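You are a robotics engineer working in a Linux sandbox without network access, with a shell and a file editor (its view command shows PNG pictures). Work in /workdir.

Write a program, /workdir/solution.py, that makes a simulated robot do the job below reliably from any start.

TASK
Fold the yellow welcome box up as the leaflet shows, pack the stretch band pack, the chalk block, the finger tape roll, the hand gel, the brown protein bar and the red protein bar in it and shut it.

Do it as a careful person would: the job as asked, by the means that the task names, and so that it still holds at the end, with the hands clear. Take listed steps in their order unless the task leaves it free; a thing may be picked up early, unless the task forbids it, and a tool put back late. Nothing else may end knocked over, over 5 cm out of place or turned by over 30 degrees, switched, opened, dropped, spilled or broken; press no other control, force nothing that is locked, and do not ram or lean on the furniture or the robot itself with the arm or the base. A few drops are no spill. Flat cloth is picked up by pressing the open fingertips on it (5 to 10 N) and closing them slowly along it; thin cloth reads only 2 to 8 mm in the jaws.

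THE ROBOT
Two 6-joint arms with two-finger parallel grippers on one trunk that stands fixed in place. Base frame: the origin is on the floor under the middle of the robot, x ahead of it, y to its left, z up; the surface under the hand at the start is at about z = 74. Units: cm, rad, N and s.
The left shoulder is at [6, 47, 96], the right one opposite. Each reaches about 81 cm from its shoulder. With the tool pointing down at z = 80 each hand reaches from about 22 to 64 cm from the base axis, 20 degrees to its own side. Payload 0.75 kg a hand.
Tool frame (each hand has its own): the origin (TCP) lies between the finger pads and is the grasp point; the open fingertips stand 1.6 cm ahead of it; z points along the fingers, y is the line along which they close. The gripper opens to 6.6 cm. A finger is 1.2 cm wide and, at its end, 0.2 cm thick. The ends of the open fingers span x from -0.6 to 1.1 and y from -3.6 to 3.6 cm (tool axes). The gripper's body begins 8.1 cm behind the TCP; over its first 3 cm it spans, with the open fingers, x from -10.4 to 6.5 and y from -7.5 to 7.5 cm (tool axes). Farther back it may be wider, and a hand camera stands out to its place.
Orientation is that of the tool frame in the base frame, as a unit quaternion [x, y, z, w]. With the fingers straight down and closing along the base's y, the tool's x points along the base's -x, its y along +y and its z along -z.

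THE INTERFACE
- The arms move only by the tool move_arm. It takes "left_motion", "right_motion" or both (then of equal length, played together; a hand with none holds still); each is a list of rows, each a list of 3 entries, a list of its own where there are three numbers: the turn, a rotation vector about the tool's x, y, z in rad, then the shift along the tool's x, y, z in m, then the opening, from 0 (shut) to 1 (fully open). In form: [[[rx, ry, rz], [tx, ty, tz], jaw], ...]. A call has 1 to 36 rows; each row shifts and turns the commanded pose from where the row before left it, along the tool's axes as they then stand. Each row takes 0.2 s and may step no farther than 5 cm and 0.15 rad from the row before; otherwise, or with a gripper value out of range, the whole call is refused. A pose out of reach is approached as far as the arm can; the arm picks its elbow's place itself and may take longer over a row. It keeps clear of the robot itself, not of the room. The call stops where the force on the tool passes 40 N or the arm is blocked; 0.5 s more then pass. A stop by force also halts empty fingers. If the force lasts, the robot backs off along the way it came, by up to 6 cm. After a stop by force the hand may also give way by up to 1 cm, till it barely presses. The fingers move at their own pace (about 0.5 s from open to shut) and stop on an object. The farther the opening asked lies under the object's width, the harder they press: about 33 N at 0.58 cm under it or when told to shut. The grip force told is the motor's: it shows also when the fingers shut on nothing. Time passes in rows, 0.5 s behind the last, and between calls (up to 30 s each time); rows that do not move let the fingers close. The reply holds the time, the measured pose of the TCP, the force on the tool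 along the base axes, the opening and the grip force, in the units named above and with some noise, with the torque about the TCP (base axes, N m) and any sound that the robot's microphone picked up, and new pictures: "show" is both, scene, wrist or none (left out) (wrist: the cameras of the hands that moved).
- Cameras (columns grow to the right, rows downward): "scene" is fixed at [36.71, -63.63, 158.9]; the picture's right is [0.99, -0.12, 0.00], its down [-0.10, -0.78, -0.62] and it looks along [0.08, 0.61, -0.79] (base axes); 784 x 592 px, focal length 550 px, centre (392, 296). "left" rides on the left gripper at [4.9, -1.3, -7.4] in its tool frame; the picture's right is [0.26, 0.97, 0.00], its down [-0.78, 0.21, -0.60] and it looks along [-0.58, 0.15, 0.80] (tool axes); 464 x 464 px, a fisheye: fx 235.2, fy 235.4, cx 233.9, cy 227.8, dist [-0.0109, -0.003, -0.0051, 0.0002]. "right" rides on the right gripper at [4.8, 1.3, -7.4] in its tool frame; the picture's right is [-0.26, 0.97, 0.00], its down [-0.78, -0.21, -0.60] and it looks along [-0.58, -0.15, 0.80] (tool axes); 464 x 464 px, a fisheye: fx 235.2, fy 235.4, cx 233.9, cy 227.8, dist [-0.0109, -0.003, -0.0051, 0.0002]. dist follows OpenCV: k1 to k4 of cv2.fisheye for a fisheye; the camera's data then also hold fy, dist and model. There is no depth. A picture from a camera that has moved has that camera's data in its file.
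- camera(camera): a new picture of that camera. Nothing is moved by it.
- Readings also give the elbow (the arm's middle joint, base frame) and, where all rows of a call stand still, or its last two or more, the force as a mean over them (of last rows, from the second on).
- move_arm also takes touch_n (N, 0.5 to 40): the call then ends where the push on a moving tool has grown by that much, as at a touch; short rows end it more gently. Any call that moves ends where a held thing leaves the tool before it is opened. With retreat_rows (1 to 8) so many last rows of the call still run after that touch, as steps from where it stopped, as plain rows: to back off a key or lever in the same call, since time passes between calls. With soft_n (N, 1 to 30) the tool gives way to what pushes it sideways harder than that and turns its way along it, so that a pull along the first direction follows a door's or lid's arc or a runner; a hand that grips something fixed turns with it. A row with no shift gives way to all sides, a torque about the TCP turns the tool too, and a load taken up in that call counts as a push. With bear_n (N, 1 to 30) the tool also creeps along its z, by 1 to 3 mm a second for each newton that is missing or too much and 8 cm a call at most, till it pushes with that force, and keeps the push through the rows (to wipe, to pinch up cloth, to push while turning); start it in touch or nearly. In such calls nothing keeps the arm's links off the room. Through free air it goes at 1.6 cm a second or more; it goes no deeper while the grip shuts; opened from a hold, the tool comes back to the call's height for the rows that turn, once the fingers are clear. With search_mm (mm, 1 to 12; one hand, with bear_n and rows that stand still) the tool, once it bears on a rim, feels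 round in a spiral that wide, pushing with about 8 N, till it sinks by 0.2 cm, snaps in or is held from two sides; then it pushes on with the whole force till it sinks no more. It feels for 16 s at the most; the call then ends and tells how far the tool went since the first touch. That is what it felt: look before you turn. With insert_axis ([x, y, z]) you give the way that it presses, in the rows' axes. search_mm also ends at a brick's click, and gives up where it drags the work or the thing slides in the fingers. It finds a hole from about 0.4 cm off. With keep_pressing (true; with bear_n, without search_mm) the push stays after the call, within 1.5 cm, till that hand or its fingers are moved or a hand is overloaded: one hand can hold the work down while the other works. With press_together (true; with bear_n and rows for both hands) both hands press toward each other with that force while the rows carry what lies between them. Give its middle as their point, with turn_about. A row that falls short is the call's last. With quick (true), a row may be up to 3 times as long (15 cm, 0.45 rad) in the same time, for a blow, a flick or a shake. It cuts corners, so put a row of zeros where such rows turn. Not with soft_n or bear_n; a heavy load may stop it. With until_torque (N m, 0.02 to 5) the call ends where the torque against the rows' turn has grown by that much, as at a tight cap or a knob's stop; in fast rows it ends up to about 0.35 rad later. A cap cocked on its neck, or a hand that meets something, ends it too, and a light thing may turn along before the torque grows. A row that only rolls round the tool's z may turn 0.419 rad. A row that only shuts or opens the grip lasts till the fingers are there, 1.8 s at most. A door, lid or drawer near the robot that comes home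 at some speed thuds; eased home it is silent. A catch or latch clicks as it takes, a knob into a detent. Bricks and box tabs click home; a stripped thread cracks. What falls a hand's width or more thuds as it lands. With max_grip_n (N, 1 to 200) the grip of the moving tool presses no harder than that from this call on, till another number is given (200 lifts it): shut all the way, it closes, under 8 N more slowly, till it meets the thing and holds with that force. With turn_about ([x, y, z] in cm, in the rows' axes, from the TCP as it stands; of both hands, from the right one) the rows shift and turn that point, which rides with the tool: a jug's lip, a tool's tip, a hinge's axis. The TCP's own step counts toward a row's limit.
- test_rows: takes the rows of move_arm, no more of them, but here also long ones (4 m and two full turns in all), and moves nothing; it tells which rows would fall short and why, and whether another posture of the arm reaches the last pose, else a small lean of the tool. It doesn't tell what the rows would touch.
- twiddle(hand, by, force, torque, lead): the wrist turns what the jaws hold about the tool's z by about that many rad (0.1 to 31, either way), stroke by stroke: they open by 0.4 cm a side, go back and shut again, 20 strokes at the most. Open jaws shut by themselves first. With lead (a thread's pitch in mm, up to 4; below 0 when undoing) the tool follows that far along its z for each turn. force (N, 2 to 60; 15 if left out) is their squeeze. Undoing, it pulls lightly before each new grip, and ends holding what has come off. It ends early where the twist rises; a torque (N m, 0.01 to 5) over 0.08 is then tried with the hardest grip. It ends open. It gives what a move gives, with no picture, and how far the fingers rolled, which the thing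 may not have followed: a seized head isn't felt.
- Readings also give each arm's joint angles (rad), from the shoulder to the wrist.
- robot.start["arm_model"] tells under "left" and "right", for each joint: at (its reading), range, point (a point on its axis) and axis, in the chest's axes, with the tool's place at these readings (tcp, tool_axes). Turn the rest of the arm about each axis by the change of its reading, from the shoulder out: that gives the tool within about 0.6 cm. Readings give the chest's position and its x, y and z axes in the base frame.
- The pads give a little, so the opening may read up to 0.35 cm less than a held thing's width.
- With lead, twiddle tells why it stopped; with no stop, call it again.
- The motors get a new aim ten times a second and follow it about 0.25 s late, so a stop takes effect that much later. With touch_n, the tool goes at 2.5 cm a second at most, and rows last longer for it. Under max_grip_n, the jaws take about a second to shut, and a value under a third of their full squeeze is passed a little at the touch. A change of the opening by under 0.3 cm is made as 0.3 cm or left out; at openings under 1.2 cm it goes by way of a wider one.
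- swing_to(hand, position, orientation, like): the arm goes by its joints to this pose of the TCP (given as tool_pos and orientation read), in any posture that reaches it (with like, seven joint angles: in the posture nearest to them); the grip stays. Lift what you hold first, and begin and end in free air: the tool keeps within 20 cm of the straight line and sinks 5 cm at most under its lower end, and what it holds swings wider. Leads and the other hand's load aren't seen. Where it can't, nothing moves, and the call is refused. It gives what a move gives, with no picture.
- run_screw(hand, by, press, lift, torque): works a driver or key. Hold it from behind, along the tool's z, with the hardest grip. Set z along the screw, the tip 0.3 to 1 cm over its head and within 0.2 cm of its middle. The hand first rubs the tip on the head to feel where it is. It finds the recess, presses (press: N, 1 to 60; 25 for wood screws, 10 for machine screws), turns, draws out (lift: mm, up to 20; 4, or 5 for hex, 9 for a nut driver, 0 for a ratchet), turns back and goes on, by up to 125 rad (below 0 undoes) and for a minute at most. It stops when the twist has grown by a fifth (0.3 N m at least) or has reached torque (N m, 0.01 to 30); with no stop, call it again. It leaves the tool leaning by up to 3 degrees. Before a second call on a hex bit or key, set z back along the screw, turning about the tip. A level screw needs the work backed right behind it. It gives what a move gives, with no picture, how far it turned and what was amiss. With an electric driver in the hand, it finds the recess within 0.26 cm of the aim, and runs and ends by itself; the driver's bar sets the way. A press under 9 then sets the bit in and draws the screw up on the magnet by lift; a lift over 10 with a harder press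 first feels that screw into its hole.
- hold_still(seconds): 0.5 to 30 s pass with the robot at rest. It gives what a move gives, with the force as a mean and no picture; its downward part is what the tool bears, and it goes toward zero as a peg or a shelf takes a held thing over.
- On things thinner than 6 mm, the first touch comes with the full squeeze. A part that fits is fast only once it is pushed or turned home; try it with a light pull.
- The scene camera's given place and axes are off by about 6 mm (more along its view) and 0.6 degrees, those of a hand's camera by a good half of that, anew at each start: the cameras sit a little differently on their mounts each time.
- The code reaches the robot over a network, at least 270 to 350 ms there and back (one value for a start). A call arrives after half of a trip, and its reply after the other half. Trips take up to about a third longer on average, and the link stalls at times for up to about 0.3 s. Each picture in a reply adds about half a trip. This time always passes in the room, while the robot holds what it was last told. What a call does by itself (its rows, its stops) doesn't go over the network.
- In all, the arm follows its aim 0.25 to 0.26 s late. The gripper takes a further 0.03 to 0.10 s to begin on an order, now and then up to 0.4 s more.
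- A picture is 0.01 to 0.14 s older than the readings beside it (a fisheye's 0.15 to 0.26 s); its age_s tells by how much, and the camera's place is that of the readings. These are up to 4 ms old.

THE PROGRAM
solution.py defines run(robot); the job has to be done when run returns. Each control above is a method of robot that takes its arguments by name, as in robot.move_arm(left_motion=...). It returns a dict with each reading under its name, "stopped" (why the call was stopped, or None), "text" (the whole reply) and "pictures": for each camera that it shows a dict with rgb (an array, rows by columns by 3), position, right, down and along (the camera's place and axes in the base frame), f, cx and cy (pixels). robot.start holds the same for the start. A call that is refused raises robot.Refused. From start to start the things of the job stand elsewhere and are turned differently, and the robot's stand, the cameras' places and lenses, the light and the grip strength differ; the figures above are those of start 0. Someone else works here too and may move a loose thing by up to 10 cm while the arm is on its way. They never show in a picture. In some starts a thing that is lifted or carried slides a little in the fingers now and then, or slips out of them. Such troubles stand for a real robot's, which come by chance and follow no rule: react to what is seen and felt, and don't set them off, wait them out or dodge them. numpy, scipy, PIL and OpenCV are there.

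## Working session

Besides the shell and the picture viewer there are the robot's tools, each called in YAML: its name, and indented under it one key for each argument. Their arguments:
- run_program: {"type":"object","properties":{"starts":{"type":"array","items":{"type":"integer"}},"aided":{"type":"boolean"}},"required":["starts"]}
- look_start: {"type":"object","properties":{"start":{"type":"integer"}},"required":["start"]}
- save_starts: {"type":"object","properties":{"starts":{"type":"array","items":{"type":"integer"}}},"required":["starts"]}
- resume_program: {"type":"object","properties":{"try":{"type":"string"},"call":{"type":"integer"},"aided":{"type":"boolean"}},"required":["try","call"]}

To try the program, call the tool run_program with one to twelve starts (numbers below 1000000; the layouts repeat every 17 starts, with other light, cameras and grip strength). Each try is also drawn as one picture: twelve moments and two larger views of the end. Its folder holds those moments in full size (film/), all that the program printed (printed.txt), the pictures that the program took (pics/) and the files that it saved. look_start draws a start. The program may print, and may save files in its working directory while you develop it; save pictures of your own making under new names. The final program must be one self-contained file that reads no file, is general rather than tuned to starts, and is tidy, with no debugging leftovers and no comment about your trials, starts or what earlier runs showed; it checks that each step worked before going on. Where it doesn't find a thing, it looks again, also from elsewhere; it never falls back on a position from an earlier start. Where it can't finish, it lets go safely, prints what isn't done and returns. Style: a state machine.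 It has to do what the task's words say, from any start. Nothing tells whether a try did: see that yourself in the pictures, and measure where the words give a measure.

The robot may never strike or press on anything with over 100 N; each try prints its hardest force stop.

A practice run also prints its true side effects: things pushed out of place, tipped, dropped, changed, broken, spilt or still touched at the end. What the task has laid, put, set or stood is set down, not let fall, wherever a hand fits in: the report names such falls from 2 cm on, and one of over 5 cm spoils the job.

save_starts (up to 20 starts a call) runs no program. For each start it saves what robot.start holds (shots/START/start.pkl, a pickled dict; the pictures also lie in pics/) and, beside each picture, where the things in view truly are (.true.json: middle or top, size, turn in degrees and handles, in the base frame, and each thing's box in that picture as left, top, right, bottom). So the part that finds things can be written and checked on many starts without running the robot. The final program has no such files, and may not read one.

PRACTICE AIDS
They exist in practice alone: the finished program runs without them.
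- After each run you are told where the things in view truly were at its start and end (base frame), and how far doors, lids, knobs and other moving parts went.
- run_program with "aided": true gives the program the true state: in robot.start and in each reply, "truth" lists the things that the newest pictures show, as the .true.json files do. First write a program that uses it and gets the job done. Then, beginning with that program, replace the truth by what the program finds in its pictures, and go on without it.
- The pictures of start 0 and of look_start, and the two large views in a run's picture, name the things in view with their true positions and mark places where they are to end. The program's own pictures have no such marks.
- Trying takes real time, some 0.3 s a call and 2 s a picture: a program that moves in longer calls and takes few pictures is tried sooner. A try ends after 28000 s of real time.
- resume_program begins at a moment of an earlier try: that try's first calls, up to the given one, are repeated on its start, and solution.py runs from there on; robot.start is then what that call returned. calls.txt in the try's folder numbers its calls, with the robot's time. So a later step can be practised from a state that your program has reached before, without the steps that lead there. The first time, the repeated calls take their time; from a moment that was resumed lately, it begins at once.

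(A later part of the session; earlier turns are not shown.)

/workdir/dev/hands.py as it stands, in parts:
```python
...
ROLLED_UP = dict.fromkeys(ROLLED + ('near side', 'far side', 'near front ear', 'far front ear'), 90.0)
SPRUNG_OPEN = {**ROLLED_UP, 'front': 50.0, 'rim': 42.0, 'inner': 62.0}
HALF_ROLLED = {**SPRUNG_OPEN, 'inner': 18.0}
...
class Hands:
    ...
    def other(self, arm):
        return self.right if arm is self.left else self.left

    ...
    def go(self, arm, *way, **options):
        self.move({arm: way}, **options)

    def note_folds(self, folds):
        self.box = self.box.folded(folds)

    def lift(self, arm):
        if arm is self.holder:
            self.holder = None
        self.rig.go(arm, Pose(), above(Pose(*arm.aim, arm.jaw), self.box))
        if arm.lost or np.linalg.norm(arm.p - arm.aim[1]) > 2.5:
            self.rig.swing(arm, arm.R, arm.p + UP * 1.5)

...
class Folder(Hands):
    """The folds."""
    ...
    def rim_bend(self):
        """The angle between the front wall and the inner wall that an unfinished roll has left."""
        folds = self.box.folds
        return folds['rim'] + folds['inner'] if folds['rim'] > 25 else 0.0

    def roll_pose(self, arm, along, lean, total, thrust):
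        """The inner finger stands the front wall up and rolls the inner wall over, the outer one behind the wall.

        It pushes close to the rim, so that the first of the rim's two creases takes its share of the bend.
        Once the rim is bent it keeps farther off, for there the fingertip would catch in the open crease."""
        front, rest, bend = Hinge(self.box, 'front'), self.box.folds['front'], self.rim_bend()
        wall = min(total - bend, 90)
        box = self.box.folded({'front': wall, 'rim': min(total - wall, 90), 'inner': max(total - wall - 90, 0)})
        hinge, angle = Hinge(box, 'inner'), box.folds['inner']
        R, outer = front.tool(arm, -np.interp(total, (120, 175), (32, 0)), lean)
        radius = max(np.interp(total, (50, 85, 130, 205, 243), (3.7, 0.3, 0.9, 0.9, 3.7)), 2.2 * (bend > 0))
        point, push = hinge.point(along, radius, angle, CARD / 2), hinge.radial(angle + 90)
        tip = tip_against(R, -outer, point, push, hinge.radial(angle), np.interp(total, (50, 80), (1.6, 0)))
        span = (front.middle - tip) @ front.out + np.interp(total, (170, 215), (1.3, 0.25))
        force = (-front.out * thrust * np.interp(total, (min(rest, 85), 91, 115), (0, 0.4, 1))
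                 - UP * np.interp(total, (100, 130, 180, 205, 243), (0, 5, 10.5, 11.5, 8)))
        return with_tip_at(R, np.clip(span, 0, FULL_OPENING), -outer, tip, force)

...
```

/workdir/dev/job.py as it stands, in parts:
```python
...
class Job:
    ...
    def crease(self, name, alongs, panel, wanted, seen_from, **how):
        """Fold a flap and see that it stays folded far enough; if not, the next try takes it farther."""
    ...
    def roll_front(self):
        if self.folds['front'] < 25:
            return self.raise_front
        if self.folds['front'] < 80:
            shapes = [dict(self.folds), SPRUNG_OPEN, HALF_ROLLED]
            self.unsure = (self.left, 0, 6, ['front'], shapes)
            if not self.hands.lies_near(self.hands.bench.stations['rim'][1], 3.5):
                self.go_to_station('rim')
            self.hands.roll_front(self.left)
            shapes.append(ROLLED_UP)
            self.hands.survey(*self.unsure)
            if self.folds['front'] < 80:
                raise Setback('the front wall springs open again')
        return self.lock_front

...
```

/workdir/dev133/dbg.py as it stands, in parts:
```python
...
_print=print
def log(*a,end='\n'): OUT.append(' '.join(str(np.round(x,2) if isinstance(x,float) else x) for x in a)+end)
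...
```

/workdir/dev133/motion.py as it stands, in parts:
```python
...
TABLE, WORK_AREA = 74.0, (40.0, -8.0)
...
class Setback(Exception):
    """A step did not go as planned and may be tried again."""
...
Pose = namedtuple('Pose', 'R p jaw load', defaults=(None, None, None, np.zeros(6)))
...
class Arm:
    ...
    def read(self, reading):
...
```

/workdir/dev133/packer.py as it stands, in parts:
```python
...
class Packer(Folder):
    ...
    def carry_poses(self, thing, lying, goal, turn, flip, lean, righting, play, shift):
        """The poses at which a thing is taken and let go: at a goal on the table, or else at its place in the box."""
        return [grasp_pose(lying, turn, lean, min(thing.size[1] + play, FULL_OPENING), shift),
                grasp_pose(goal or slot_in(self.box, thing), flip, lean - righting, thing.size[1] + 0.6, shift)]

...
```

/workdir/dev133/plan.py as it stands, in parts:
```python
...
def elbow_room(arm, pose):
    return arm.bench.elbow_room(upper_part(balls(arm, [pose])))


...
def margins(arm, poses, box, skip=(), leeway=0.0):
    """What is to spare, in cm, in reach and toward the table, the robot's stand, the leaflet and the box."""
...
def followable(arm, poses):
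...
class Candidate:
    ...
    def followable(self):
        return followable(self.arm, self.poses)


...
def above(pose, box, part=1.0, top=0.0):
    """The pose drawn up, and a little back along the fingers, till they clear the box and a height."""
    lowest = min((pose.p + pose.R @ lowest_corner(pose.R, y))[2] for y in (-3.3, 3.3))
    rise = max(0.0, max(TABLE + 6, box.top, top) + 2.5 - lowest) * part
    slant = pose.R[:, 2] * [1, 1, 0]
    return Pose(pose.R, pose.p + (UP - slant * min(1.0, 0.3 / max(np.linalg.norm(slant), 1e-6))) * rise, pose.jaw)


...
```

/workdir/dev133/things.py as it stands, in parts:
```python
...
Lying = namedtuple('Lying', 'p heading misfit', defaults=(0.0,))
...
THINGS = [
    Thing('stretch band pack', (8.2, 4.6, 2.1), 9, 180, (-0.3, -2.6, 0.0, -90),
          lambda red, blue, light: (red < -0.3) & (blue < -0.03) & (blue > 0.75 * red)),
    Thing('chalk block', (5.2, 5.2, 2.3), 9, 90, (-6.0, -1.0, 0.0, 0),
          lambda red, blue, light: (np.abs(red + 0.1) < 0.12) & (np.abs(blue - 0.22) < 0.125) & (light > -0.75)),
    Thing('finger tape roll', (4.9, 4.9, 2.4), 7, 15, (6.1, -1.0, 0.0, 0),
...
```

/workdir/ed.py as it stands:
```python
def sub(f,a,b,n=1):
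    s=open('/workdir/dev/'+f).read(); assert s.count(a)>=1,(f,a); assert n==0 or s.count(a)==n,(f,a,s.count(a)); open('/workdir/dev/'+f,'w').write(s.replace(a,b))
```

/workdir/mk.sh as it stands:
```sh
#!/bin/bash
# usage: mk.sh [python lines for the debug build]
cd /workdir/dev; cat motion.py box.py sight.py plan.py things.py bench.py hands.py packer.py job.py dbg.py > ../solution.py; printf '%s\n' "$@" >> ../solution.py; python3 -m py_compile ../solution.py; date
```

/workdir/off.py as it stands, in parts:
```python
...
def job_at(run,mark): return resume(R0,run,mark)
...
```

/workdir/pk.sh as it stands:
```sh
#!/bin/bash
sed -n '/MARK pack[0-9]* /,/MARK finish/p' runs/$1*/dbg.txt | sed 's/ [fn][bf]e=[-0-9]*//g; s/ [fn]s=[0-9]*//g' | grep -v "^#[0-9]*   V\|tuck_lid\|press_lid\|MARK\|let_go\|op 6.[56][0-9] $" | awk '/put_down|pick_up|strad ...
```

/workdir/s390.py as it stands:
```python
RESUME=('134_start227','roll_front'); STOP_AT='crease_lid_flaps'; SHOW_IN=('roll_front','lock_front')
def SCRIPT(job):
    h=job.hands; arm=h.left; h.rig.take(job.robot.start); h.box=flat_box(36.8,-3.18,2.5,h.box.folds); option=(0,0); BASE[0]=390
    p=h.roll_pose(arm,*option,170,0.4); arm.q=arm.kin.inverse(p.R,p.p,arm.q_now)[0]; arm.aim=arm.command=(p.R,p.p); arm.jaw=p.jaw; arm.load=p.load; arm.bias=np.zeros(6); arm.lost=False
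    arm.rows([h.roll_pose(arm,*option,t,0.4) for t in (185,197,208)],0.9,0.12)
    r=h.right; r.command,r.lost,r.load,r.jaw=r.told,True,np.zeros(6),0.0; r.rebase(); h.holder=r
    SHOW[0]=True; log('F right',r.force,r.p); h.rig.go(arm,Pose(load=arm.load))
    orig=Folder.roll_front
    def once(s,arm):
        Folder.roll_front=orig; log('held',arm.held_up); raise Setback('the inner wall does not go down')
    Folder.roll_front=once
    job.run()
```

```bash
cd /workdir && python3 - <<'EOF'
s=open('/workdir/s390.py').read()
s=s.replace("Folder.roll_front=orig; log('held',arm.held_up); raise Setback('the inner wall does not go down')",
"""Folder.roll_front=orig; s.lift(s.other(arm)); s.rig.go(arm,*[s.roll_pose(arm,*option,t,0) for t in (217,225,234,243)],step=0.9)
        Folder.clamp_front=skip; clamp(s,arm)
    clamp=Folder.clamp_front
    def skip(s,arm):
        Folder.clamp_front=clamp; s.note_folds(ROLLED_UP); s.rig.go(arm,Pose(jaw=6.6),rest=2); s.lift(arm)""")
open('/workdir/s390b.py','w').write(s)
EOF
./mk.sh "$(cat s390b.py)"; cat dev/plan.py | sed -n 1,210p
```

```text
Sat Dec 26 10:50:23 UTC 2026


ARM_REACH = 60.2
WRIST = 20.0
ENOUGH, TOO_TIGHT = 1.5, -0.6
FINGER_BALLS = np.array([[0.3, 0.4, 0.0, 0.7], [0.2, 0.9, -1.6, 1.2], [0, 1.4, -3.7, 1.8], [0, 1.6, -6.0, 2.2]])
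BODY_BALLS = np.array([[0, y, -8.9, 2.7] for y in (-5.7, -2.9, 0, 2.9, 5.7)]
                      + [[4.9, 0, -8.3, 2.5], [-5, 0, -12.3, 2.3], [-8.2, 0, -11, 3.1],
                         [0, 0, -13, 3.8], [0, 0, -17, 3.4], [0, 0, -WRIST, 3.7]])
TIP_BALLS = 4
BEHIND_BOX = 14.0


def balls(arm, poses):
    """Balls (x, y, z, radius) that wrap the hand and forearm in each pose; those at the fingertips come first."""
    out = []
    for R, p, jaw, _ in poses:
        finger = FINGER_BALLS + [0, jaw / 2, 0, 0]
        hand = np.vstack([np.stack([finger, finger * [1, -1, 1, 1]], 1).reshape(-1, 4), BODY_BALLS])
        hand[:, :3] = hand[:, :3] @ R.T + p
        span = hand[-1, :3] - arm.kin.shoulder
        rise = np.sqrt(max(ARM_REACH ** 2 - span @ span, 0)) / 2
        toward_elbow = unit(UP * rise - span / 2)
        out.append(np.vstack([hand] + [np.r_[hand[-1, :3] + toward_elbow * d, 3.2] for d in (6, 12, 18)]))
    return np.array(out)


def gap_between(a, b):
    a, b = a.reshape(-1, 4), b.reshape(-1, 4)
    return (np.linalg.norm(a[:, None, :3] - b[:, :3], axis=-1) - a[:, None, 3] - b[:, 3]).min()


def gap_to_hand(body, arm):
    return gap_between(body, balls(arm, [Pose(*arm.aim, arm.jaw)]))


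def gap_to_box(body, box, skip=()):
    body, gap = body.reshape(-1, 4), np.inf
    for name, (R, t) in box.frames.items():
        panel = PANELS[name]
        if name not in skip and box.heights[name] > TABLE + 0.8:
            own = (body[:, :3] - t) @ R
            beside = (own[:, :2] @ panel.normals.T - panel.offsets).max(1).clip(0)
            gap = min(gap, (np.hypot(beside, own[:, 2] - CARD / 2) - body[:, 3]).min() - CARD / 2)
    return gap


def upper_part(body):
    return body[:, TIP_BALLS:].reshape(-1, 4)


def elbow_room(arm, pose):
    return arm.bench.elbow_room(upper_part(balls(arm, [pose])))


def reach_left(arm, pose):
    return ARM_REACH - np.linalg.norm(pose.p - pose.R[:, 2] * WRIST - arm.kin.shoulder)


def margins(arm, poses, box, skip=(), leeway=0.0):
    """What is to spare, in cm, in reach and toward the table, the robot's stand, the leaflet and the box."""
    body = balls(arm, poses)
    upper = upper_part(body)
    off_stand = np.hypot((upper[:, 0] - STAND_FRONT).clip(0), (upper[:, 2] - STAND_TOP).clip(0))
    return np.array([(min(reach_left(arm, pose) for pose in poses) - 1.0) * 0.7,
                     (upper[:, 2] - upper[:, 3]).min() - TABLE,
                     (off_stand - upper[:, 3]).min(),
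                     arm.bench.elbow_room(upper) + leeway,
                     gap_to_box(body, box, skip)])


def followable(arm, poses):
    q = arm.kin.solve(*poses[0][:2])[0]
    for R, p, _, load in poses:
        q, miss = arm.kin.inverse(R, p, q)
        if miss > 0.02 or q[1] + max(arm.give(q, load)[1], 0.02) > 1.16 or q[4] < 0.22 or abs(q[5]) > 2.98:
            return False
    return True


class Candidate:
    """One way for an arm to do something; its poses are worked out and checked only when asked for."""

    def __init__(self, arm, option, poses_of, box, limits):
        self.arm, self.option, self.poses_of, self.box, self.limits = arm, option, poses_of, box, limits

    @cached_property
    def poses(self):
        return self.poses_of(*self.option)

    @cached_property
    def spare(self):
        ends = self.poses[::max(1, len(self.poses) - 1)]
        approach = [above(pose, self.box, part) for pose in ends for part in (0.25, 0.6)]
        return margins(self.arm, self.poses + approach, self.box, **self.limits).min()

    @cached_property
    def body(self):
        return balls(self.arm, self.poses + [above(pose, self.box) for pose in self.poses])

    @cached_property
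    def followable(self):
        return followable(self.arm, self.poses)


def candidates(arm, options, poses_of, box, **limits):
    return [Candidate(arm, option, poses_of, box, limits) for option in options]


def choose(dislike, *groups):
    """One candidate from each group: the least disliked ones that leave enough room, to each other as well."""
    best, best_rating = None, -np.inf
    rated = [(dislike(*(value for one in team for value in one.option)), team) for team in product(*groups)]
    for cost, team in sorted(rated, key=lambda entry: entry[0]):
        needed = max(best_rating + cost, TOO_TIGHT)
        if needed >= ENOUGH:
            break
        if all(one.spare > needed for one in team):
            spare = min([one.spare for one in team] + [gap_between(a.body, b.body) - 1.5 for a, b in combinations(team, 2)])
            if spare > needed and all(one.followable for one in team):
                best, best_rating = team, min(spare, ENOUGH) - cost
    if best is None:
        raise OutOfReach('a place is out of reach')
    return [value for one in best for value in one.option]


def above(pose, box, part=1.0, top=0.0):
    """The pose drawn up, and a little back along the fingers, till they clear the box and a height."""
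    lowest = min((pose.p + pose.R @ lowest_corner(pose.R, y))[2] for y in (-3.3, 3.3))
    rise = max(0.0, max(TABLE + 6, box.top, top) + 2.5 - lowest) * part
    slant = pose.R[:, 2] * [1, 1, 0]
    return Pose(pose.R, pose.p + (UP - slant * min(1.0, 0.3 / max(np.linalg.norm(slant), 1e-6))) * rise, pose.jaw)


def way_over(arm, first, last, box):
    """Poses that lead over the box from one pose to another, drawn in where the reach ends or the leaflet is in the way."""
    over_lid = (box.own(first.p)[1] < -BEHIND_BOX) != (box.own(last.p)[1] < -BEHIND_BOX)
    top = max(box.heights.values()) * over_lid

    def lifted(pose):
        high = above(pose, box, top=top)
        beyond = max(0.0, min(1.5, reach_left(arm, pose)) - reach_left(arm, high))
        return high._replace(p=high.p - level(high.p - arm.kin.shoulder) * beyond)
    start, goal = lifted(first), lifted(last)
    q0, q1 = arm.kin.inverse(start.R, start.p, arm.q)[0], arm.kin.solve(goal.R, goal.p)[0]
    least = min(1.0, elbow_room(arm, start), elbow_room(arm, goal)) - 0.5

    def stages(spacing):
        return [lifted(Pose(*arm.kin.forward(q0 + (q1 - q0) * t), last.jaw))
                for t in np.linspace(0, 1, 3 + int(np.abs(q1 - q0).max() / spacing))[1:-1]]

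    def drawn_in(pose):
        while elbow_room(arm, pose) < least and apart(pose.p, arm.kin.shoulder) > 23:
            pose = pose._replace(p=pose.p - level(pose.p - arm.kin.shoulder) + UP * (pose.p[2] < STAND_TOP + 5))
        return pose
    clear = all(elbow_room(arm, pose) >= least for pose in stages(0.09))
    return [start, *(stages(0.27) if clear else map(drawn_in, stages(0.09))), goal, last]


class Hinge:
    """A panel's hinge as it lies in the room: out points along the unfolded panel, up the way it folds."""

    def __init__(self, box, name):
        panel = PANELS[name]
        R, t = box.frames[panel.parent]
        self.middle, self.axis, self.out, self.up = R @ panel.pivot + t, R @ panel.axis, R @ panel.out, R @ UP
        self.width = {'front': 11.2, 'rim': 6.0}.get(name, panel.width)
        self.length = np.ptp(panel.outline @ panel.axis[:2])

    def radial(self, degrees):
        return spin(self.axis, degrees) @ self.out

    def point(self, along, radius, degrees, behind=0.0):
        """A point beside the panel's back when it is folded by so many degrees."""
        return self.middle + self.axis * along + self.radial(degrees) * radius - self.radial(degrees + 90) * behind

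    def tool(self, arm, tilt, lean, flip=1):
        """Jaws across a level hinge, leant along it away from the shoulder and tilted about it; and the outer finger."""
        away = self.axis * np.sign(self.axis @ (self.middle - arm.kin.shoulder))
        R = spin(self.axis, tilt) @ tool_axes(leaning(away, lean), x=-away * flip)
        return R, np.sign(R[:, 1] @ self.out)

    def torque(self, degrees, rest):
        """About what the crease resists with, in N cm."""
        return CREASE_TORQUE * self.length * np.clip((degrees - rest) / (18 + 0.6 * max(rest, 0)), 0, 1)


CREASE_TORQUE = 1.1


def rest_after(peak):
    return 0.63 * (peak - 10)


FINGER_TIP = np.array([[-0.1, 0.0, 1.6], [0.95, 0.0, 1.6], [0.95, 0.2, 1.6], [-0.1, 0.2, 1.6]])
FINGER_TAPER = np.array([[-0.3, 0.0, -1], [0.14, 0.0, -1], [0.14, 0.5, -1], [-0.3, 0.5, -1]])


def tip_against(R, finger, point, push, edgeward, depth):
    """Where a fingertip's middle lies when the finger, so deep inside a panel's free edge, pushes on it at a point."""
    mirror = np.array([1, finger, 1])
    corners = ((FINGER_TIP - FINGER_TIP.mean(0)) * mirror) @ R.T
    taper = (FINGER_TAPER * mirror) @ R.T
    hull = np.vstack([corners, corners + taper * (depth / (taper @ edgeward).clip(0.6))[:, None]])
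    return point - push * (hull @ push).max()


def with_tip_at(R, jaw, finger, tip, force=(0, 0, 0)):
    reach = R @ ((FINGER_TIP.mean(0) + [0, jaw / 2, 0]) * [1, finger, 1])
    return Pose(R, tip - reach, float(jaw), np.r_[force, np.cross(reach, force)])
```

resume_program:
  try: "133_start227"
  call: 390
  aided: true

```text
start 227: the program ran to its end; ended at 1307 s after 136 calls; force stops 2, the hardest at 46 N; side effects: none; picture: runs/138_start227/film.png
truly, at the start (base frame, cm): yellow welcome box middle [27.8, -27.5, 74.1], turned 130.0 degrees; stretch band pack middle [58.0, 0.4, 75.0], turned -52.0 degrees; yellow welcome box inside top [27.7, -27.6, 74.3], turned 130.0 degrees; chalk block middle [53.7, -7.7, 75.1], turned -145.0 degrees; finger tape roll middle [64.0, -9.6, 75.2], turned -128.0 degrees; hand gel middle [52.1, -18.4, 75.0], turned -43.0 degrees; brown protein bar middle [38.8, -1.3, 74.9], turned -34.0 degrees; red protein bar middle [45.5, 1.5, 74.9], turned -38.0 degrees; box leaflet middle [59.5, -46.1, 87.3], turned -146.0 degrees; yellow welcome box left side middle [36.4, -37.7, 74.1], turned to 0.0 degrees (shut 90.0, open 0.0); yellow welcome box left front ear middle [45.0, -30.5, 74.1], turned to -0.0 degrees (shut 90.0, open 0.0); yellow welcome box right front ear middle [27.8, -10.0, 74.1], turned to -0.0 degrees (shut 90.0, open 0.0); yellow welcome box left back ear middle [27.8, -45.0, 74.1], turned to 0.0 degrees (shut 90.0, open 0.0); yellow welcome box front wall middle [36.5, -20.1, 74.1], turned to -0.0 degrees (shut 90.0, open 0.0); yellow welcome box wall top middle [38.9, -18.1, 74.1], turned to -0.0 degrees (shut 90.0, open 0.0); yellow welcome box inner wall middle [41.2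, -16.2, 74.1], turned to -0.0 degrees (shut 90.0, open 0.0)
truly, at the end (base frame, cm): yellow welcome box middle [38.5, -5.5, 74.2], turned -177.0 degrees; yellow welcome box inside top [38.5, -5.7, 74.3], turned -177.0 degrees; chalk block middle [39.5, -74.3, 75.1], turned 136.0 degrees; finger tape roll middle [34.2, -69.5, 75.2], turned 159.0 degrees; hand gel middle [29.3, -64.7, 75.0], turned -44.0 degrees; brown protein bar middle [58.4, 24.0, 74.9], turned 5.0 degrees; red protein bar middle [52.4, 18.4, 74.9], turned 6.0 degrees; yellow welcome box lid flap middle [40.4, -38.2, 74.2], turned to 0.3 degrees (shut 90.0, open 0.0); yellow welcome box right lid wing middle [27.5, -28.8, 74.2], turned to 0.6 degrees (shut 90.0, open 0.0); yellow welcome box lid middle [39.8, -27.8, 74.1], turned to 0.0 degrees (shut 90.0, open 0.0); yellow welcome box wall top middle [37.8, 6.5, 78.8], turned to 42.4 degrees (shut 90.0, open 0.0); yellow welcome box inner wall middle [38.0, 4.0, 80.2], turned to 63.6 degrees (shut 90.0, open 0.0); yellow welcome box front wall middle [37.9, 4.9, 76.3], turned to 51.9 degrees (shut 90.0, open 0.0); yellow welcome box right front ear middle [30.3, 2.4, 76.9], turned to 89.1 degrees (shut 90.0, open 0.0); yellow welcome box right back ear middle [31.3, -14.4, 76.9], turned to 87.4 degrees (shut 90.0, open 0.0); yellow welcome box left lid wing middle [52.1, -27.4, 74.2], turned to 0.7 degrees (shut 90.0, open 0.0)
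truly, parts that move: yellow welcome box left side turns from 90 (shut) to 0 (open) degrees: 0 at the start, 0 to 90.7 on the way, 90.3 at the end; yellow welcome box left front ear turns from 90 (shut) to 0 (open) degrees: -0 at the start, -0 to 90.7 on the way, 89 at the end; yellow welcome box right front ear turns from 90 (shut) to 0 (open) degrees: -0 at the start, -0 to 94.5 on the way, 89.1 at the end; yellow welcome box left back ear turns from 90 (shut) to 0 (open) degrees: 0 at the start, 0 to 87.8 on the way, 86.6 at the end; yellow welcome box front wall turns from 90 (shut) to 0 (open) degrees: -0 at the start, -0 to 90.6 on the way, 51.9 at the end; yellow welcome box wall top turns from 90 (shut) to 0 (open) degrees: -0 at the start, -0 to 97.4 on the way, 42.4 at the end; yellow welcome box inner wall turns from 90 (shut) to 0 (open) degrees: -0 at the start, -0 to 110.7 on the way, 63.6 at the end; yellow welcome box back wall turns from 90 (shut) to 0 (open) degrees: 0.1 at the start, -1.1 to 0.6 on the way, -0 at the end
#394 STOP stopped in row 4 (left hand): the force on the tool passed its limit at 40 N (the readings are from after the stop); the commanded
#395 STOP stopped in row 12 (left hand): the force on the tool passed its limit at 46 N (the readings are from after the stop); the commande
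#396 roll_front: the jaws miss the front wall
#416 roll_front: the front wall springs open again
#454 roll_front: the front wall springs open again
#500 roll_front: the front wall springs open again
#523 roll_front: the front wall springs open again
#525 Not done: the box is not folded up; the stretch band pack is not packed; the chalk block is not packed; the finger tape roll is not packed; the hand gel is not packed; the brown protein bar is not packed; the red protein bar is not packed; the lid is not shut
```

```bash
cd /workdir && cut -c1-200 runs/138_start227/dbg.txt | grep -v ' drag ' | grep -v 'set_to_work r' | sed 's/ [fn]be=[-0-9]*//g; s/ [fn]s=[0-9]*//g' | head -70
```

```text
F right [ 1.4  1.  26.9] [37.22 -9.88 76.06]
#391 SCRIPT l d [0.43 0.52 0.78] F [-5.  9. 20.] op 2.05 T 36.9 -3.2 4/0 front=91 inner=11 nfe=94 rim=70
== MARK roll_front #391 t=954
!! #394 STOP stopped in row 4 (left hand): the force on the tool passed its limit at 40 N (the readings are from after the stop); the commanded
#394 once l d [0. 0. 0.] F [-1.  1.  5.] op 2.72 T 37.4 -4.6 3/0 front=90 inner=11 nfe=94 rim=80
!! #395 STOP stopped in row 12 (left hand): the force on the tool passed its limit at 46 N (the readings are from after the stop); the commande
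#395 clamp_front l d [0. 0. 0.] F [-0.  2.  4.] op 2.78 T 37.6 -5.1 3/0 front=90 inner=11 nfe=90 rim=80
#396 clamp_front l d [ 0.02 -0.04  0.21] F [0. 1. 5.] op 0.00 T 37.6 -5.1 3/0 ffe=90 front=76 inner=10 nfe=90 rim=76
!! #396 roll_front: the jaws miss the front wall
#403   V [37.72 -6.11] 2.3 q 0.23 0.6 0.73 0.73 0.74 0.86 {'front': 52, 'inner': 18} T 37.6 -6.0 3/0 ffe=90 front=52 inner=9 nfe=90 rim=51
== MARK roll_front2 #403 t=980
#403   choose set_to_work [0, 0, 21, 10, 0, 15] [2.12 1.79] 1.2s
#408   V [37.64 -6.05] 2.3 q 0.88 {} T 37.6 -6.0 3/0 front=52 inner=9 nfe=90 rim=51
#409 roll_front l d [-0.2  -0.14  0.  ] F [-4.  5.  2.] op 0.00 T 37.6 -6.0 3/0 ffe=90 front=52 inner=9 nfe=90 rim=51
#410 roll_front l d [-0.05  0.15  0.1 ] F [-4.  6. 14.] op 3.07 T 37.6 -6.0 3/0 ffe=90 front=86 inner=36 nfe=90 rim=87
#412 roll_front l d [-0.33  0.28 -0.58] F [ 2. -2.  6.] op 2.69 T 37.5 -5.3 3/0 front=89 inner=59 rim=97
#413 skip l d [-0.43  0.38 -0.95] F [-2.  3.  0.] op 6.59 T 37.6 -5.9 3/0 ffe=89 front=57 inner=28 rim=57
#416   V [37.96 -6.61] 2.3 q 0.64 0.72 0.83 0.85 0.69 0.7 0.66 0.71 {'front': 53, 'inner': 62} T 37.7 -6.5 3/0 ffe=89 front=52 inner=28 rim=57
!! #416 roll_front: the front wall springs open again
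#421   V [37.95 -6.65] 2.2 q 0.78 0.72 0.85 0.87 0.78 0.72 0.77 0.83 {'front': 53, 'inner': 62} T 37.7 -6.5 3/0 ffe=89 front=52 inner=28 nfe=89 rim=57
== MARK roll_front3 #421 t=1028
#421   choose set_to_work [0, 0, 23, 10, 0, 15] [3.2  1.82] 1.2s
#426   V [37.67 -6.82] 2.1 q 0.94 {} T 37.8 -6.4 3/0 ffe=89 front=52 inner=28 rim=57
#427 roll_front l d [ 0.16 -0.1   0.23] F [-3.  4.  4.] op 6.59 T 37.8 -6.4 3/0 ffe=89 front=51 inner=33 nfe=89 rim=70
#428 roll_front l d [ 0.32 -0.02 -0.31] F [-0.  2.  8.] op 5.57 T 37.8 -6.4 3/0 ffe=89 front=74 inner=70 nfe=89 rim=51
#430 roll_front l d [ 0.26 -0.27  0.96] F [ 2. -4. 17.] op 4.80 T 37.7 -6.3 3/0 ffe=91 front=80 inner=107 nfe=91 rim=18
#431 clamp_front l d [-0.57  0.23 -0.95] F [ 2. -6. 12.] op 4.86 T 37.4 -5.7 3/0 ffe=90 front=69 inner=58 nfe=90 rim=36
#432 clamp_front l d [ 0.08  0.03 -0.  ] F [ 1. -4.  0.] op 4.10 T 37.5 -5.7 3/0 ffe=90 front=73 inner=75 nfe=90 rim=19
#433 clamp_front l d [-0.06  0.63 -0.57] F [-2.  4.  0.] op 4.48 T 37.5 -6.8 3/0 ffe=90 front=56 inner=58 nfe=90 rim=35
#434 clamp_front l d [ 0.38 -0.96  1.52] F [0. 0. 3.] op 1.12 T 38.0 -8.4 3/0 ffe=89 front=69 inner=28 nfe=89 rim=14
#435 clamp_front l d [-0.01  0.04  0.03] F [ 2. -4. 19.] op 2.08 T 37.9 -8.5 3/0 ffe=89 front=57 inner=39 nfe=89 rim=28
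#436 clamp_front l d [-0.   -0.06  0.07] F [-1.  1. 10.] op 1.98 T 37.9 -8.5 3/0 ffe=89 front=58 inner=39 nfe=89 rim=25
#437 clamp_front l d [-0.1   0.14 -0.52] F [ 3. -6. 16.] op 2.53 T 37.9 -8.2 3/0 ffe=89 front=55 inner=45 nfe=89 rim=31
#438 clamp_front l d [-0.01  0.02  0.1 ] F [-4.  4.  6.] op 2.40 T 38.0 -8.2 3/0 ffe=89 front=57 inner=45 nfe=89 rim=28
#439 clamp_front l d [-0.07  0.38 -0.8 ] F [0. 0. 6.] op 2.85 T 37.9 -7.9 3/0 ffe=89 front=55 inner=48 nfe=89 rim=34
#440 clamp_front l d [ 0.01 -0.12  0.35] F [-1.  2.  1.] op 2.43 T 38.0 -8.0 3/0 ffe=89 front=58 inner=47 nfe=89 rim=25
#441 clamp_front l d [-0.06  0.34 -0.61] F [-1.  4.  8.] op 2.75 T 38.0 -8.0 3/0 ffe=89 front=55 inner=47 nfe=89 rim=33
#442 clamp_front l d [ 0.09 -0.28  0.38] F [-0.  2.  4.] op 2.21 T 38.1 -8.2 3/0 ffe=89 front=60 inner=44 nfe=89 rim=24
#443 clamp_front l d [-0.06  0.05 -0.27] F [ 3. -4.  7.] op 2.34 T 38.1 -8.3 3/0 ffe=89 front=58 inner=43 nfe=89 rim=28
#444 clamp_front l d [-0.05 -0.07  0.18] F [ 2. -2.  0.] op 2.14 T 38.1 -8.3 3/0 ffe=89 front=60 inner=42 nfe=89 rim=24
#445 clamp_front l d [-0.11  0.2  -0.01] F [ 3. -4.  2.] op 2.46 T 38.0 -8.3 3/0 ffe=89 front=56 inner=43 nfe=89 rim=31
#446 clamp_front l d [ 0.1  -0.48  1.02] F [-0. -0.  2.] op 1.12 T 38.1 -8.4 3/0 ffe=89 front=69 inner=28 nfe=89 rim=15
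#447 clamp_front l d [ 0.    0.08 -0.09] F [ 1. -1. 16.] op 1.15 T 38.1 -8.3 4/0 ffe=89 front=68 inner=28 nfe=89 rim=16
#448 clamp_front l d [-0.01  0.21 -0.16] F [-2.  4. 11.] op 1.31 T 38.1 -8.3 4/0 ffe=89 front=66 inner=30 nfe=89 rim=19
#449 clamp_front l d [-0.01  0.23 -0.18] F [ 1. -0.  9.] op 1.38 T 38.1 -8.3 4/0 ffe=89 front=66 inner=30 nfe=89 rim=19
#450 clamp_front l d [0.16 0.06 0.04] F [-1.  2.  0.] op 6.59 T 38.1 -8.3 4/0 ffe=89 front=52 inner=45 nfe=89 rim=31
#454   V [38.36 -7.96] 2.9 q 0.75 0.78 0.75 0.74 0.78 0.77 0.67 0.7 {'front': 59, 'inner': 62} T 38.1 -8.3 4/0 ffe=89 front=52 inner=45 nfe=89 rim=31
!! #454 roll_front: the front wall springs open again
#458   V [38.33 -8.45] 3.1 q 0.81 0.82 0.81 0.82 0.83 0.8 0.64 0.68 {'front': 50, 'inner': 62} T 38.1 -8.3 4/0 ffe=89 front=52 inner=45 nfe=89 rim=31
== MARK roll_front4 #458 t=1127
#461   V [38.13 -8.93] 3.8 q 0.98 {} T 38.1 -8.3 4/0 front=52 inner=45 nfe=89
#467   V [37.18 -3.25] 3.5 q 0.98 {} T 37.0 -2.8 4/0 front=47 inner=45 nfe=89
#467   choose set_to_work [0, 5, 27, 10, 90, 0] [3.21 2.07] 1.2s
#472   V [36.9  -3.15] 2.3 q 0.77 {} T 37.0 -2.8 4/0 front=47 inner=45 rim=31
#473 roll_front l d [0.01 0.02 0.33] F [-3.  4.  4.] op 6.59 T 37.0 -2.8 4/0 ffe=89 front=46 inner=47 nfe=89 rim=33
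#474 roll_front l d [ 0.37  0.51 -0.44] F [-0.  5.  9.] op 5.22 T 37.0 -2.8 4/0 ffe=90 front=69 inner=103 rim=17
#476 roll_front l d [0.38 0.36 0.67] F [-2.  5. 20.] op 4.93 T 37.0 -2.9 4/0 ffe=89 front=69 inner=98 rim=22
#477 clamp_front l d [-0.44  0.04 -0.88] F [ 1. -2. 14.] op 4.96 T 36.9 -2.8 4/0 ffe=89 front=62 inner=58 nfe=89 rim=32
#478 clamp_front l d [-0.03  0.02  0.01] F [-3.  3.  2.] op 3.58 T 36.9 -2.7 4/0 ffe=89 front=70 inner=68 nfe=89 rim=16
#479 clamp_front l d [-0.24  0.37 -0.82] F [ 1. -2. -2.] op 3.90 T 36.9 -3.5 4/0 ffe=89 front=57 inner=58 nfe=89 rim=31
#480 clamp_front l d [ 0.35 -0.38  0.95] F [-0. -0. -4.] op 3.26 T 37.5 -4.5 4/2 ffe=89 front=52 inner=62 nfe=89 rim=30
#481 clamp_front l d [-0.29  0.24 -0.58] F [ 1. -1.  2.] op 3.58 T 37.5 -4.7 4/0 ffe=89 front=51 inner=58 nfe=89 rim=31
#482 clamp_front l d [ 0.18 -0.25  0.37] F [-2.  3.  1.] op 2.50 T 37.8 -4.7 4/1 back=-1 ffe=89 front=57 inner=49 nfe=89 rim=27
#483 clamp_front l d [-0.14  0.05 -0.22] F [ 3. -5.  1.] op 2.91 T 37.8 -4.9 4/0 ffe=89 front=51 inner=49 nfe=89 rim=32
#484 clamp_front l d [ 0.28 -0.36  1.2 ] F [-1.  0.  2.] op 1.50 T 38.1 -5.0 4/1 back=-1 ffe=88 front=63 inner=34 nfe=88 rim=21
#485 clamp_front l d [-0.11 -0.15 -0.08] F [ 2. -4. 19.] op 2.59 T 38.1 -5.1 4/0 ffe=88 front=51 inner=46 nfe=88 rim=34
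#486 clamp_front l d [ 0.04 -0.04  0.1 ] F [-3.  3.  8.] op 2.34 T 38.1 -5.0 4/0 ffe=88 front=55 inner=44 nfe=88 rim=29
#487 clamp_front l d [-0.16  0.13 -0.38] F [ 4. -8.  8.] op 2.85 T 38.0 -4.7 4/0 ffe=88 front=51 inner=49 nfe=88 rim=35
#488 clamp_front l d [0.01 0.01 0.17] F [ 1. -3.  1.] op 2.50 T 38.1 -4.6 4/0 ffe=88 front=55 inner=48 nfe=88 rim=29
#489 clamp_front l d [-0.05  0.28 -0.32] F [-1.  2.  4.] op 2.75 T 38.1 -4.5 4/0 ffe=88 front=53 inner=48 nfe=88 rim=33
```

```bash
cd /workdir && sed -n '/^#494/,$p' runs/138_start227/dbg.txt | cut -c1-200 | grep -v ' drag ' | grep -v 'set_to_work r' | sed 's/ [fn]be=[-0-9]*//g; s/ [fn]s=[0-9]*//g' | head -40; grep -l 'springs open again' runs/*/dbg.txt | sort -t/ -k2 -n | tail -12
```

```text
#494 clamp_front l d [ 0.    0.04 -0.05] F [-1.  2. 14.] op 2.50 T 38.5 -4.8 4/0 ffe=88 front=54 inner=47 nfe=88 rim=30
#495 clamp_front l d [-0.02  0.03 -0.07] F [ 0. -1. 13.] op 2.53 T 38.5 -4.8 4/0 ffe=88 front=54 inner=47 nfe=88 rim=30
#496 clamp_front l d [0.12 0.02 0.  ] F [-3.  3.  0.] op 6.56 T 38.5 -4.8 4/0 ffe=88 front=52 inner=47 nfe=88 rim=32
#500   V [38.52 -4.37] 3.5 q 0.76 0.78 0.76 0.78 0.73 0.78 0.7 0.68 {'front': 58, 'inner': 18} T 38.5 -4.8 4/0 ffe=88 front=52 inner=47 nfe=88 rim=32
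!! #500 roll_front: the front wall springs open again
#504   V [38.71 -4.89] 3.5 q 0.81 0.88 0.81 0.88 0.81 0.8 0.64 0.68 {'front': 50, 'inner': 62} T 38.5 -4.8 4/0 ffe=88 front=52 inner=47 nfe=88 rim=32
== MARK roll_front5 #504 t=1246
#504   choose set_to_work [0, 0, 30, 10, 90, 0] [3.2  2.01] 1.1s
#509   V [38.53 -5.13] 3.0 q 0.81 {} T 38.5 -4.7 4/0 front=52 inner=47 rim=32
#510 roll_front l d [-0.14  0.07  0.16] F [-4.  3.  4.] op 6.56 T 38.5 -4.8 4/0 ffe=88 front=43 inner=61 rim=44
#511 roll_front l d [-0.2   0.29 -1.11] F [-3.  5.  3.] op 2.94 T 38.5 -4.8 4/0 ffe=89 front=87 inner=89 rim=58
#513 roll_front l d [-0.54  0.53 -0.96] F [0. 1. 4.] op 2.75 T 38.3 -4.2 4/0 front=88 inner=88 rim=71
#514 clamp_front l d [-0.22  0.01 -0.53] F [ 1. -2.  3.] op 2.72 T 38.2 -4.0 4/0 front=88 inner=90 rim=71
#515 clamp_front l d [ 0.2  -0.14  0.36] F [-2.  4. -1.] op 0.83 T 38.4 -5.0 4/1 front=90 inner=111 rim=69
#516 clamp_front l d [-0.17  0.19 -0.47] F [ 5. -7. 12.] op 0.86 T 38.2 -4.8 4/0 front=90 inner=109 rim=71
#517 clamp_front l d [-0.25  0.34 -0.49] F [ 2. -3.  7.] op 0.90 T 38.2 -4.6 4/0 front=90 inner=108 rim=73
#518 clamp_front l d [-0.26  0.36 -0.49] F [ 0. -1.  5.] op 0.90 T 38.2 -4.6 4/0 front=90 inner=107 rim=73
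#519 clamp_front l d [-0.08  0.19 -0.22] F [-0. -0. -2.] op 6.59 T 38.3 -4.6 4/0 ffe=89 front=58 inner=64 rim=43
#523   V [38.68 -5.46] 2.7 q 0.86 0.85 0.86 0.85 0.72 0.71 0.66 0.7 {'front': 53, 'inner': 62} T 38.5 -5.5 3/0 ffe=89 front=52 inner=64 nfe=89 rim=42
!! #523 roll_front: the front wall springs open again
== MARK give_up #525 t=1303
!! #525 Not done: the box is not folded up; the stretch band pack is not packed; the chalk block is not packed; the finger tape roll is not packed; the hand gel is not packed; the brown protein bar is
runs/073_start120/dbg.txt
runs/075_start120/dbg.txt
runs/078_start120/dbg.txt
runs/080_start122/dbg.txt
runs/080_start126/dbg.txt
runs/086_start132/dbg.txt
runs/088_start132/dbg.txt
runs/096_start147/dbg.txt
runs/098_start147/dbg.txt
runs/104_start147/dbg.txt
runs/119_start6/dbg.txt
runs/138_start227/dbg.txt
```

```bash
cd /workdir && python3 - <<'EOF'
exec(open('ed.py').read())
sub('hands.py','''        """The angle between the front wall and the inner wall that an unfinished roll has left."""
        folds = self.box.folds
        return folds['rim'] + folds['inner'] if folds['rim'] > 25 else 0.0
''','''        """The angle between the front wall and the inner wall, if a roll was broken off half way."""
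        folds = self.box.folds
        return folds['rim'] + folds['inner'] if folds['rim'] > 25 and folds['inner'] < 45 else 0.0
''')
sub('hands.py','''        Once the rim is bent it keeps farther off, for there the fingertip would catch in the open crease."""''','''        On a half-rolled wall it keeps farther off, lest it catch on the top of the front wall."""''')
sub('job.py','''            shapes = [dict(self.folds), SPRUNG_OPEN, HALF_ROLLED]
''','''            shapes = [dict(self.folds), HALF_ROLLED]
''')
sub('job.py','''            shapes.append(ROLLED_UP)
''','''            shapes += [ROLLED_UP, SPRUNG_OPEN]
''')
EOF
cat dev/things.py | sed -n 1,102p; cat > t3.py <<'EOF'
exec(open('off.py').read())
job=job_at('134_start244','clear_bench5'); h=job.hands
tape=[t for t in THINGS if 'tape' in t.name][0]
ly=Lying(np.array([69.6,-12.6,74.0]),0,0.5)
goal=Lying(np.array([34.2,-69.5,74.0]),-45)
for arm in h.rig.arms:
  for lean in (25,35,40,45,50):
    best=None
    for turn in range(0,360,30):
        p=h.carry_poses(tape,ly,goal,turn,0,lean,22,1.5,0)
        lee=max(0,-h.bench.elbow_room(np.r_[ly.p[:2],TABLE,4][None]))
        m=margins(arm,[p[0],above(p[0],h.box,0.25),above(p[0],h.box,0.6)],h.box,leeway=lee)
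        if best is None or m.min()>best[1].min(): best=(turn,m,followable(arm,p[:1]))
    _print(arm.name,lean,best)
EOF
python3 t3.py
```

```text
Thing = namedtuple('Thing', 'name size squeeze symmetry slot looks')
Lying = namedtuple('Lying', 'p heading misfit', defaults=(0.0,))
LAYER = 2.3
THINGS = [
    Thing('stretch band pack', (8.2, 4.6, 2.1), 9, 180, (-0.3, -2.6, 0.0, -90),
          lambda red, blue, light: (red < -0.3) & (blue < -0.03) & (blue > 0.75 * red)),
    Thing('chalk block', (5.2, 5.2, 2.3), 9, 90, (-6.0, -1.0, 0.0, 0),
          lambda red, blue, light: (np.abs(red + 0.1) < 0.12) & (np.abs(blue - 0.22) < 0.125) & (light > -0.75)),
    Thing('finger tape roll', (4.9, 4.9, 2.4), 7, 15, (6.1, -1.0, 0.0, 0),
          lambda red, blue, light: (red < -0.15) & (blue > 0.3 - 0.2 * red)),
    Thing('hand gel', (5.7, 3.3, 2.0), 7, 180, (-0.3, -2.2, LAYER, -90),
          lambda red, blue, light: (red < -0.28) & (blue > 0.0) & (blue < 0.15 - 0.2 * red)),
    Thing('brown protein bar', (9.8, 3.1, 1.8), 4, 180, (-5.9, -1.2, LAYER, -90),
          lambda red, blue, light: (red > 0.11) & (red < 0.55) & (np.abs(blue + 0.08) < 0.25) & (light < -0.45)),
    Thing('red protein bar', (9.8, 3.1, 1.8), 4, 180, (5.7, -1.2, LAYER, -90),
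          lambda red, blue, light: (red > 0.4) & (blue > 0.1))]


def patches(view, thing, floor, tolerance):
    """Patches of the thing's colour as places where it may lie, the one that best fits its size first.

    Print and glare may split the patch of a long thing, so neighbouring patches are also tried together."""
    mask = (thing.looks(*np.moveaxis(view.tint, -1, 0)) & (view.light > 18)).astype(np.uint8)
    mask = cv2.morphologyEx(mask, cv2.MORPH_OPEN, np.ones((3, 3), np.uint8))
    mask = cv2.morphologyEx(mask, cv2.MORPH_CLOSE, np.ones((5, 5), np.uint8))
    contours, _ = cv2.findContours(mask, cv2.RETR_EXTERNAL, cv2.CHAIN_APPROX_NONE)
    blobs = [blob for blob in contours if cv2.contourArea(blob) > 60]
    halves = [pair for pair in combinations(blobs, 2) if thing.symmetry == 180
              and sum(map(cv2.contourArea, pair)) > 0.4 * cv2.contourArea(cv2.convexHull(np.vstack(pair)))]
    found = []
    for outline in blobs + [np.vstack(pair) for pair in halves]:
        rays = view.rays(outline[:, 0].astype(float))
        if rays[:, 2].max() > -0.35:
            continue
        shadows = [cv2.convexHull((view.eye + rays * (z - view.eye[2]) / rays[:, 2:])[:, :2].astype(np.float32))
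                   for z in (floor, floor + thing.size[2])]
        area, footprint = cv2.intersectConvexConvex(*shadows)
        if area < 3:
            continue
        centre, sides, heading = cv2.minAreaRect(footprint)
        full = np.prod(sides) * (np.pi / 4 if thing.symmetry < 90 else 1)
        misfit = abs(max(sides) - thing.size[0]) / 2 + abs(min(sides) - thing.size[1]) + 3 * abs(area / full - 1)
        found.append(Lying(np.array([*centre, floor]), heading + 90 * (sides[1] > sides[0]), misfit))
    return sorted((lying for lying in found if lying.misfit < tolerance), key=lambda lying: lying.misfit)


def cover(mask, view, thing, lying, rim):
    reach = np.array(thing.size) * [0.5, 0.5, 1] + [rim, 0.5, 0]
    corners = (np.array(list(product((-1, 1), (-1, 1), (0, 1)))) * reach) @ spin(UP, lying.heading).T + lying.p
    cv2.fillConvexPoly(mask, cv2.convexHull(view.project(corners).astype(np.int32)), 1)


class Room:
    """What some views show to be free around a thing that is to be picked up."""

    def __init__(self, views, box, thing, lying):
        self.views, self.floor, self.bare, self.low = views, lying.p[2], [], []
        for view in views:
            card = (view.card > 0.5) & (cv2.dilate(silhouette(view, box, PANELS), np.ones((15, 15), np.uint8)) > 0)
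            mask = ((np.abs(view.tint[..., :2]).max(-1) < 0.13) & (view.tint[..., 2] > -0.8) | card).astype(np.uint8)
            cover(mask, view, thing, lying, 0.5)
            self.bare.append(self.distances(mask, 5))
            for other in THINGS:
                for seen in patches(view, other, TABLE, 1.5):
                    cover(mask, view, other, seen, 1.7)
            self.low.append(self.distances(mask, 9))

    @staticmethod
    def distances(mask, speck):
        mask = cv2.morphologyEx(mask, cv2.MORPH_CLOSE, np.ones((speck, speck), np.uint8))
        return cv2.distanceTransform(mask, cv2.DIST_L2, 3) - cv2.distanceTransform(1 - mask, cv2.DIST_L2, 3)

    def clearance(self, maps, points):
        def in_cm(view, distance):
            pixels, scale = view.project(points), np.linalg.norm(points - view.eye, axis=1) / view.focal[0]
            return np.where(view.shows(pixels), view.sample(distance, pixels[None])[0], -30) * scale
        return np.max(list(map(in_cm, self.views, maps)), 0)

    def under(self, body):
        return np.c_[body[:, :2], np.full(len(body), self.floor)]

    def for_fingers(self, body):
        """How much bare table or card there is around the place under each of some balls."""
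        return self.clearance(self.bare, self.under(body)) - body[:, 3]

    def for_hand(self, body):
        """How far some balls are from anything that may be taller than the things to pack."""
        return np.maximum(self.clearance(self.low, self.under(body)), self.clearance(self.low, body[:, :3])) - body[:, 3]


def slot_in(box, thing):
    u, v, z, heading = thing.slot
    return Lying(box(u, v, CARD + z), box.yaw + heading)


def grasp_pose(lying, turn, lean, jaw, shift=0.0):
    """The jaws across a thing, their tips just over what it lies on, leant and shifted along it."""
    ahead = spin(UP, lying.heading + turn) @ U
    R = tool_axes(leaning(ahead, lean), x=-ahead)
    return Pose(R, lying.p + ahead * shift + UP * 0.65 - R @ (FINGER_TIP.mean(0) * [1, 0, 1]), jaw)
left 25 (330, array([-13.64,   3.83,  28.47,   5.62,    inf]), False)
left 35 (330, array([-11.45,   3.44,  25.46,   6.23,    inf]), False)
left 40 (330, array([-10.47,   2.86,  24.02,   6.48,    inf]), False)
left 45 (330, array([-9.58,  1.99, 22.65,  6.69,   inf]), False)
left 50 (330, array([-8.79,  1.09, 21.34,  6.86,   inf]), False)
right 25 (30, array([-3.08,  3.83, 25.67,  1.05,   inf]), False)
right 35 (30, array([-0.82,  3.44, 22.56,  1.07,   inf]), False)
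right 40 (30, array([ 0.18,  2.86, 23.11,  1.05,   inf]), False)
right 45 (30, array([ 1.09,  1.99, 22.78,  1.  ,   inf]), False)
right 50 (30, array([ 1.89,  1.09, 22.21,  0.93,   inf]), False)
```

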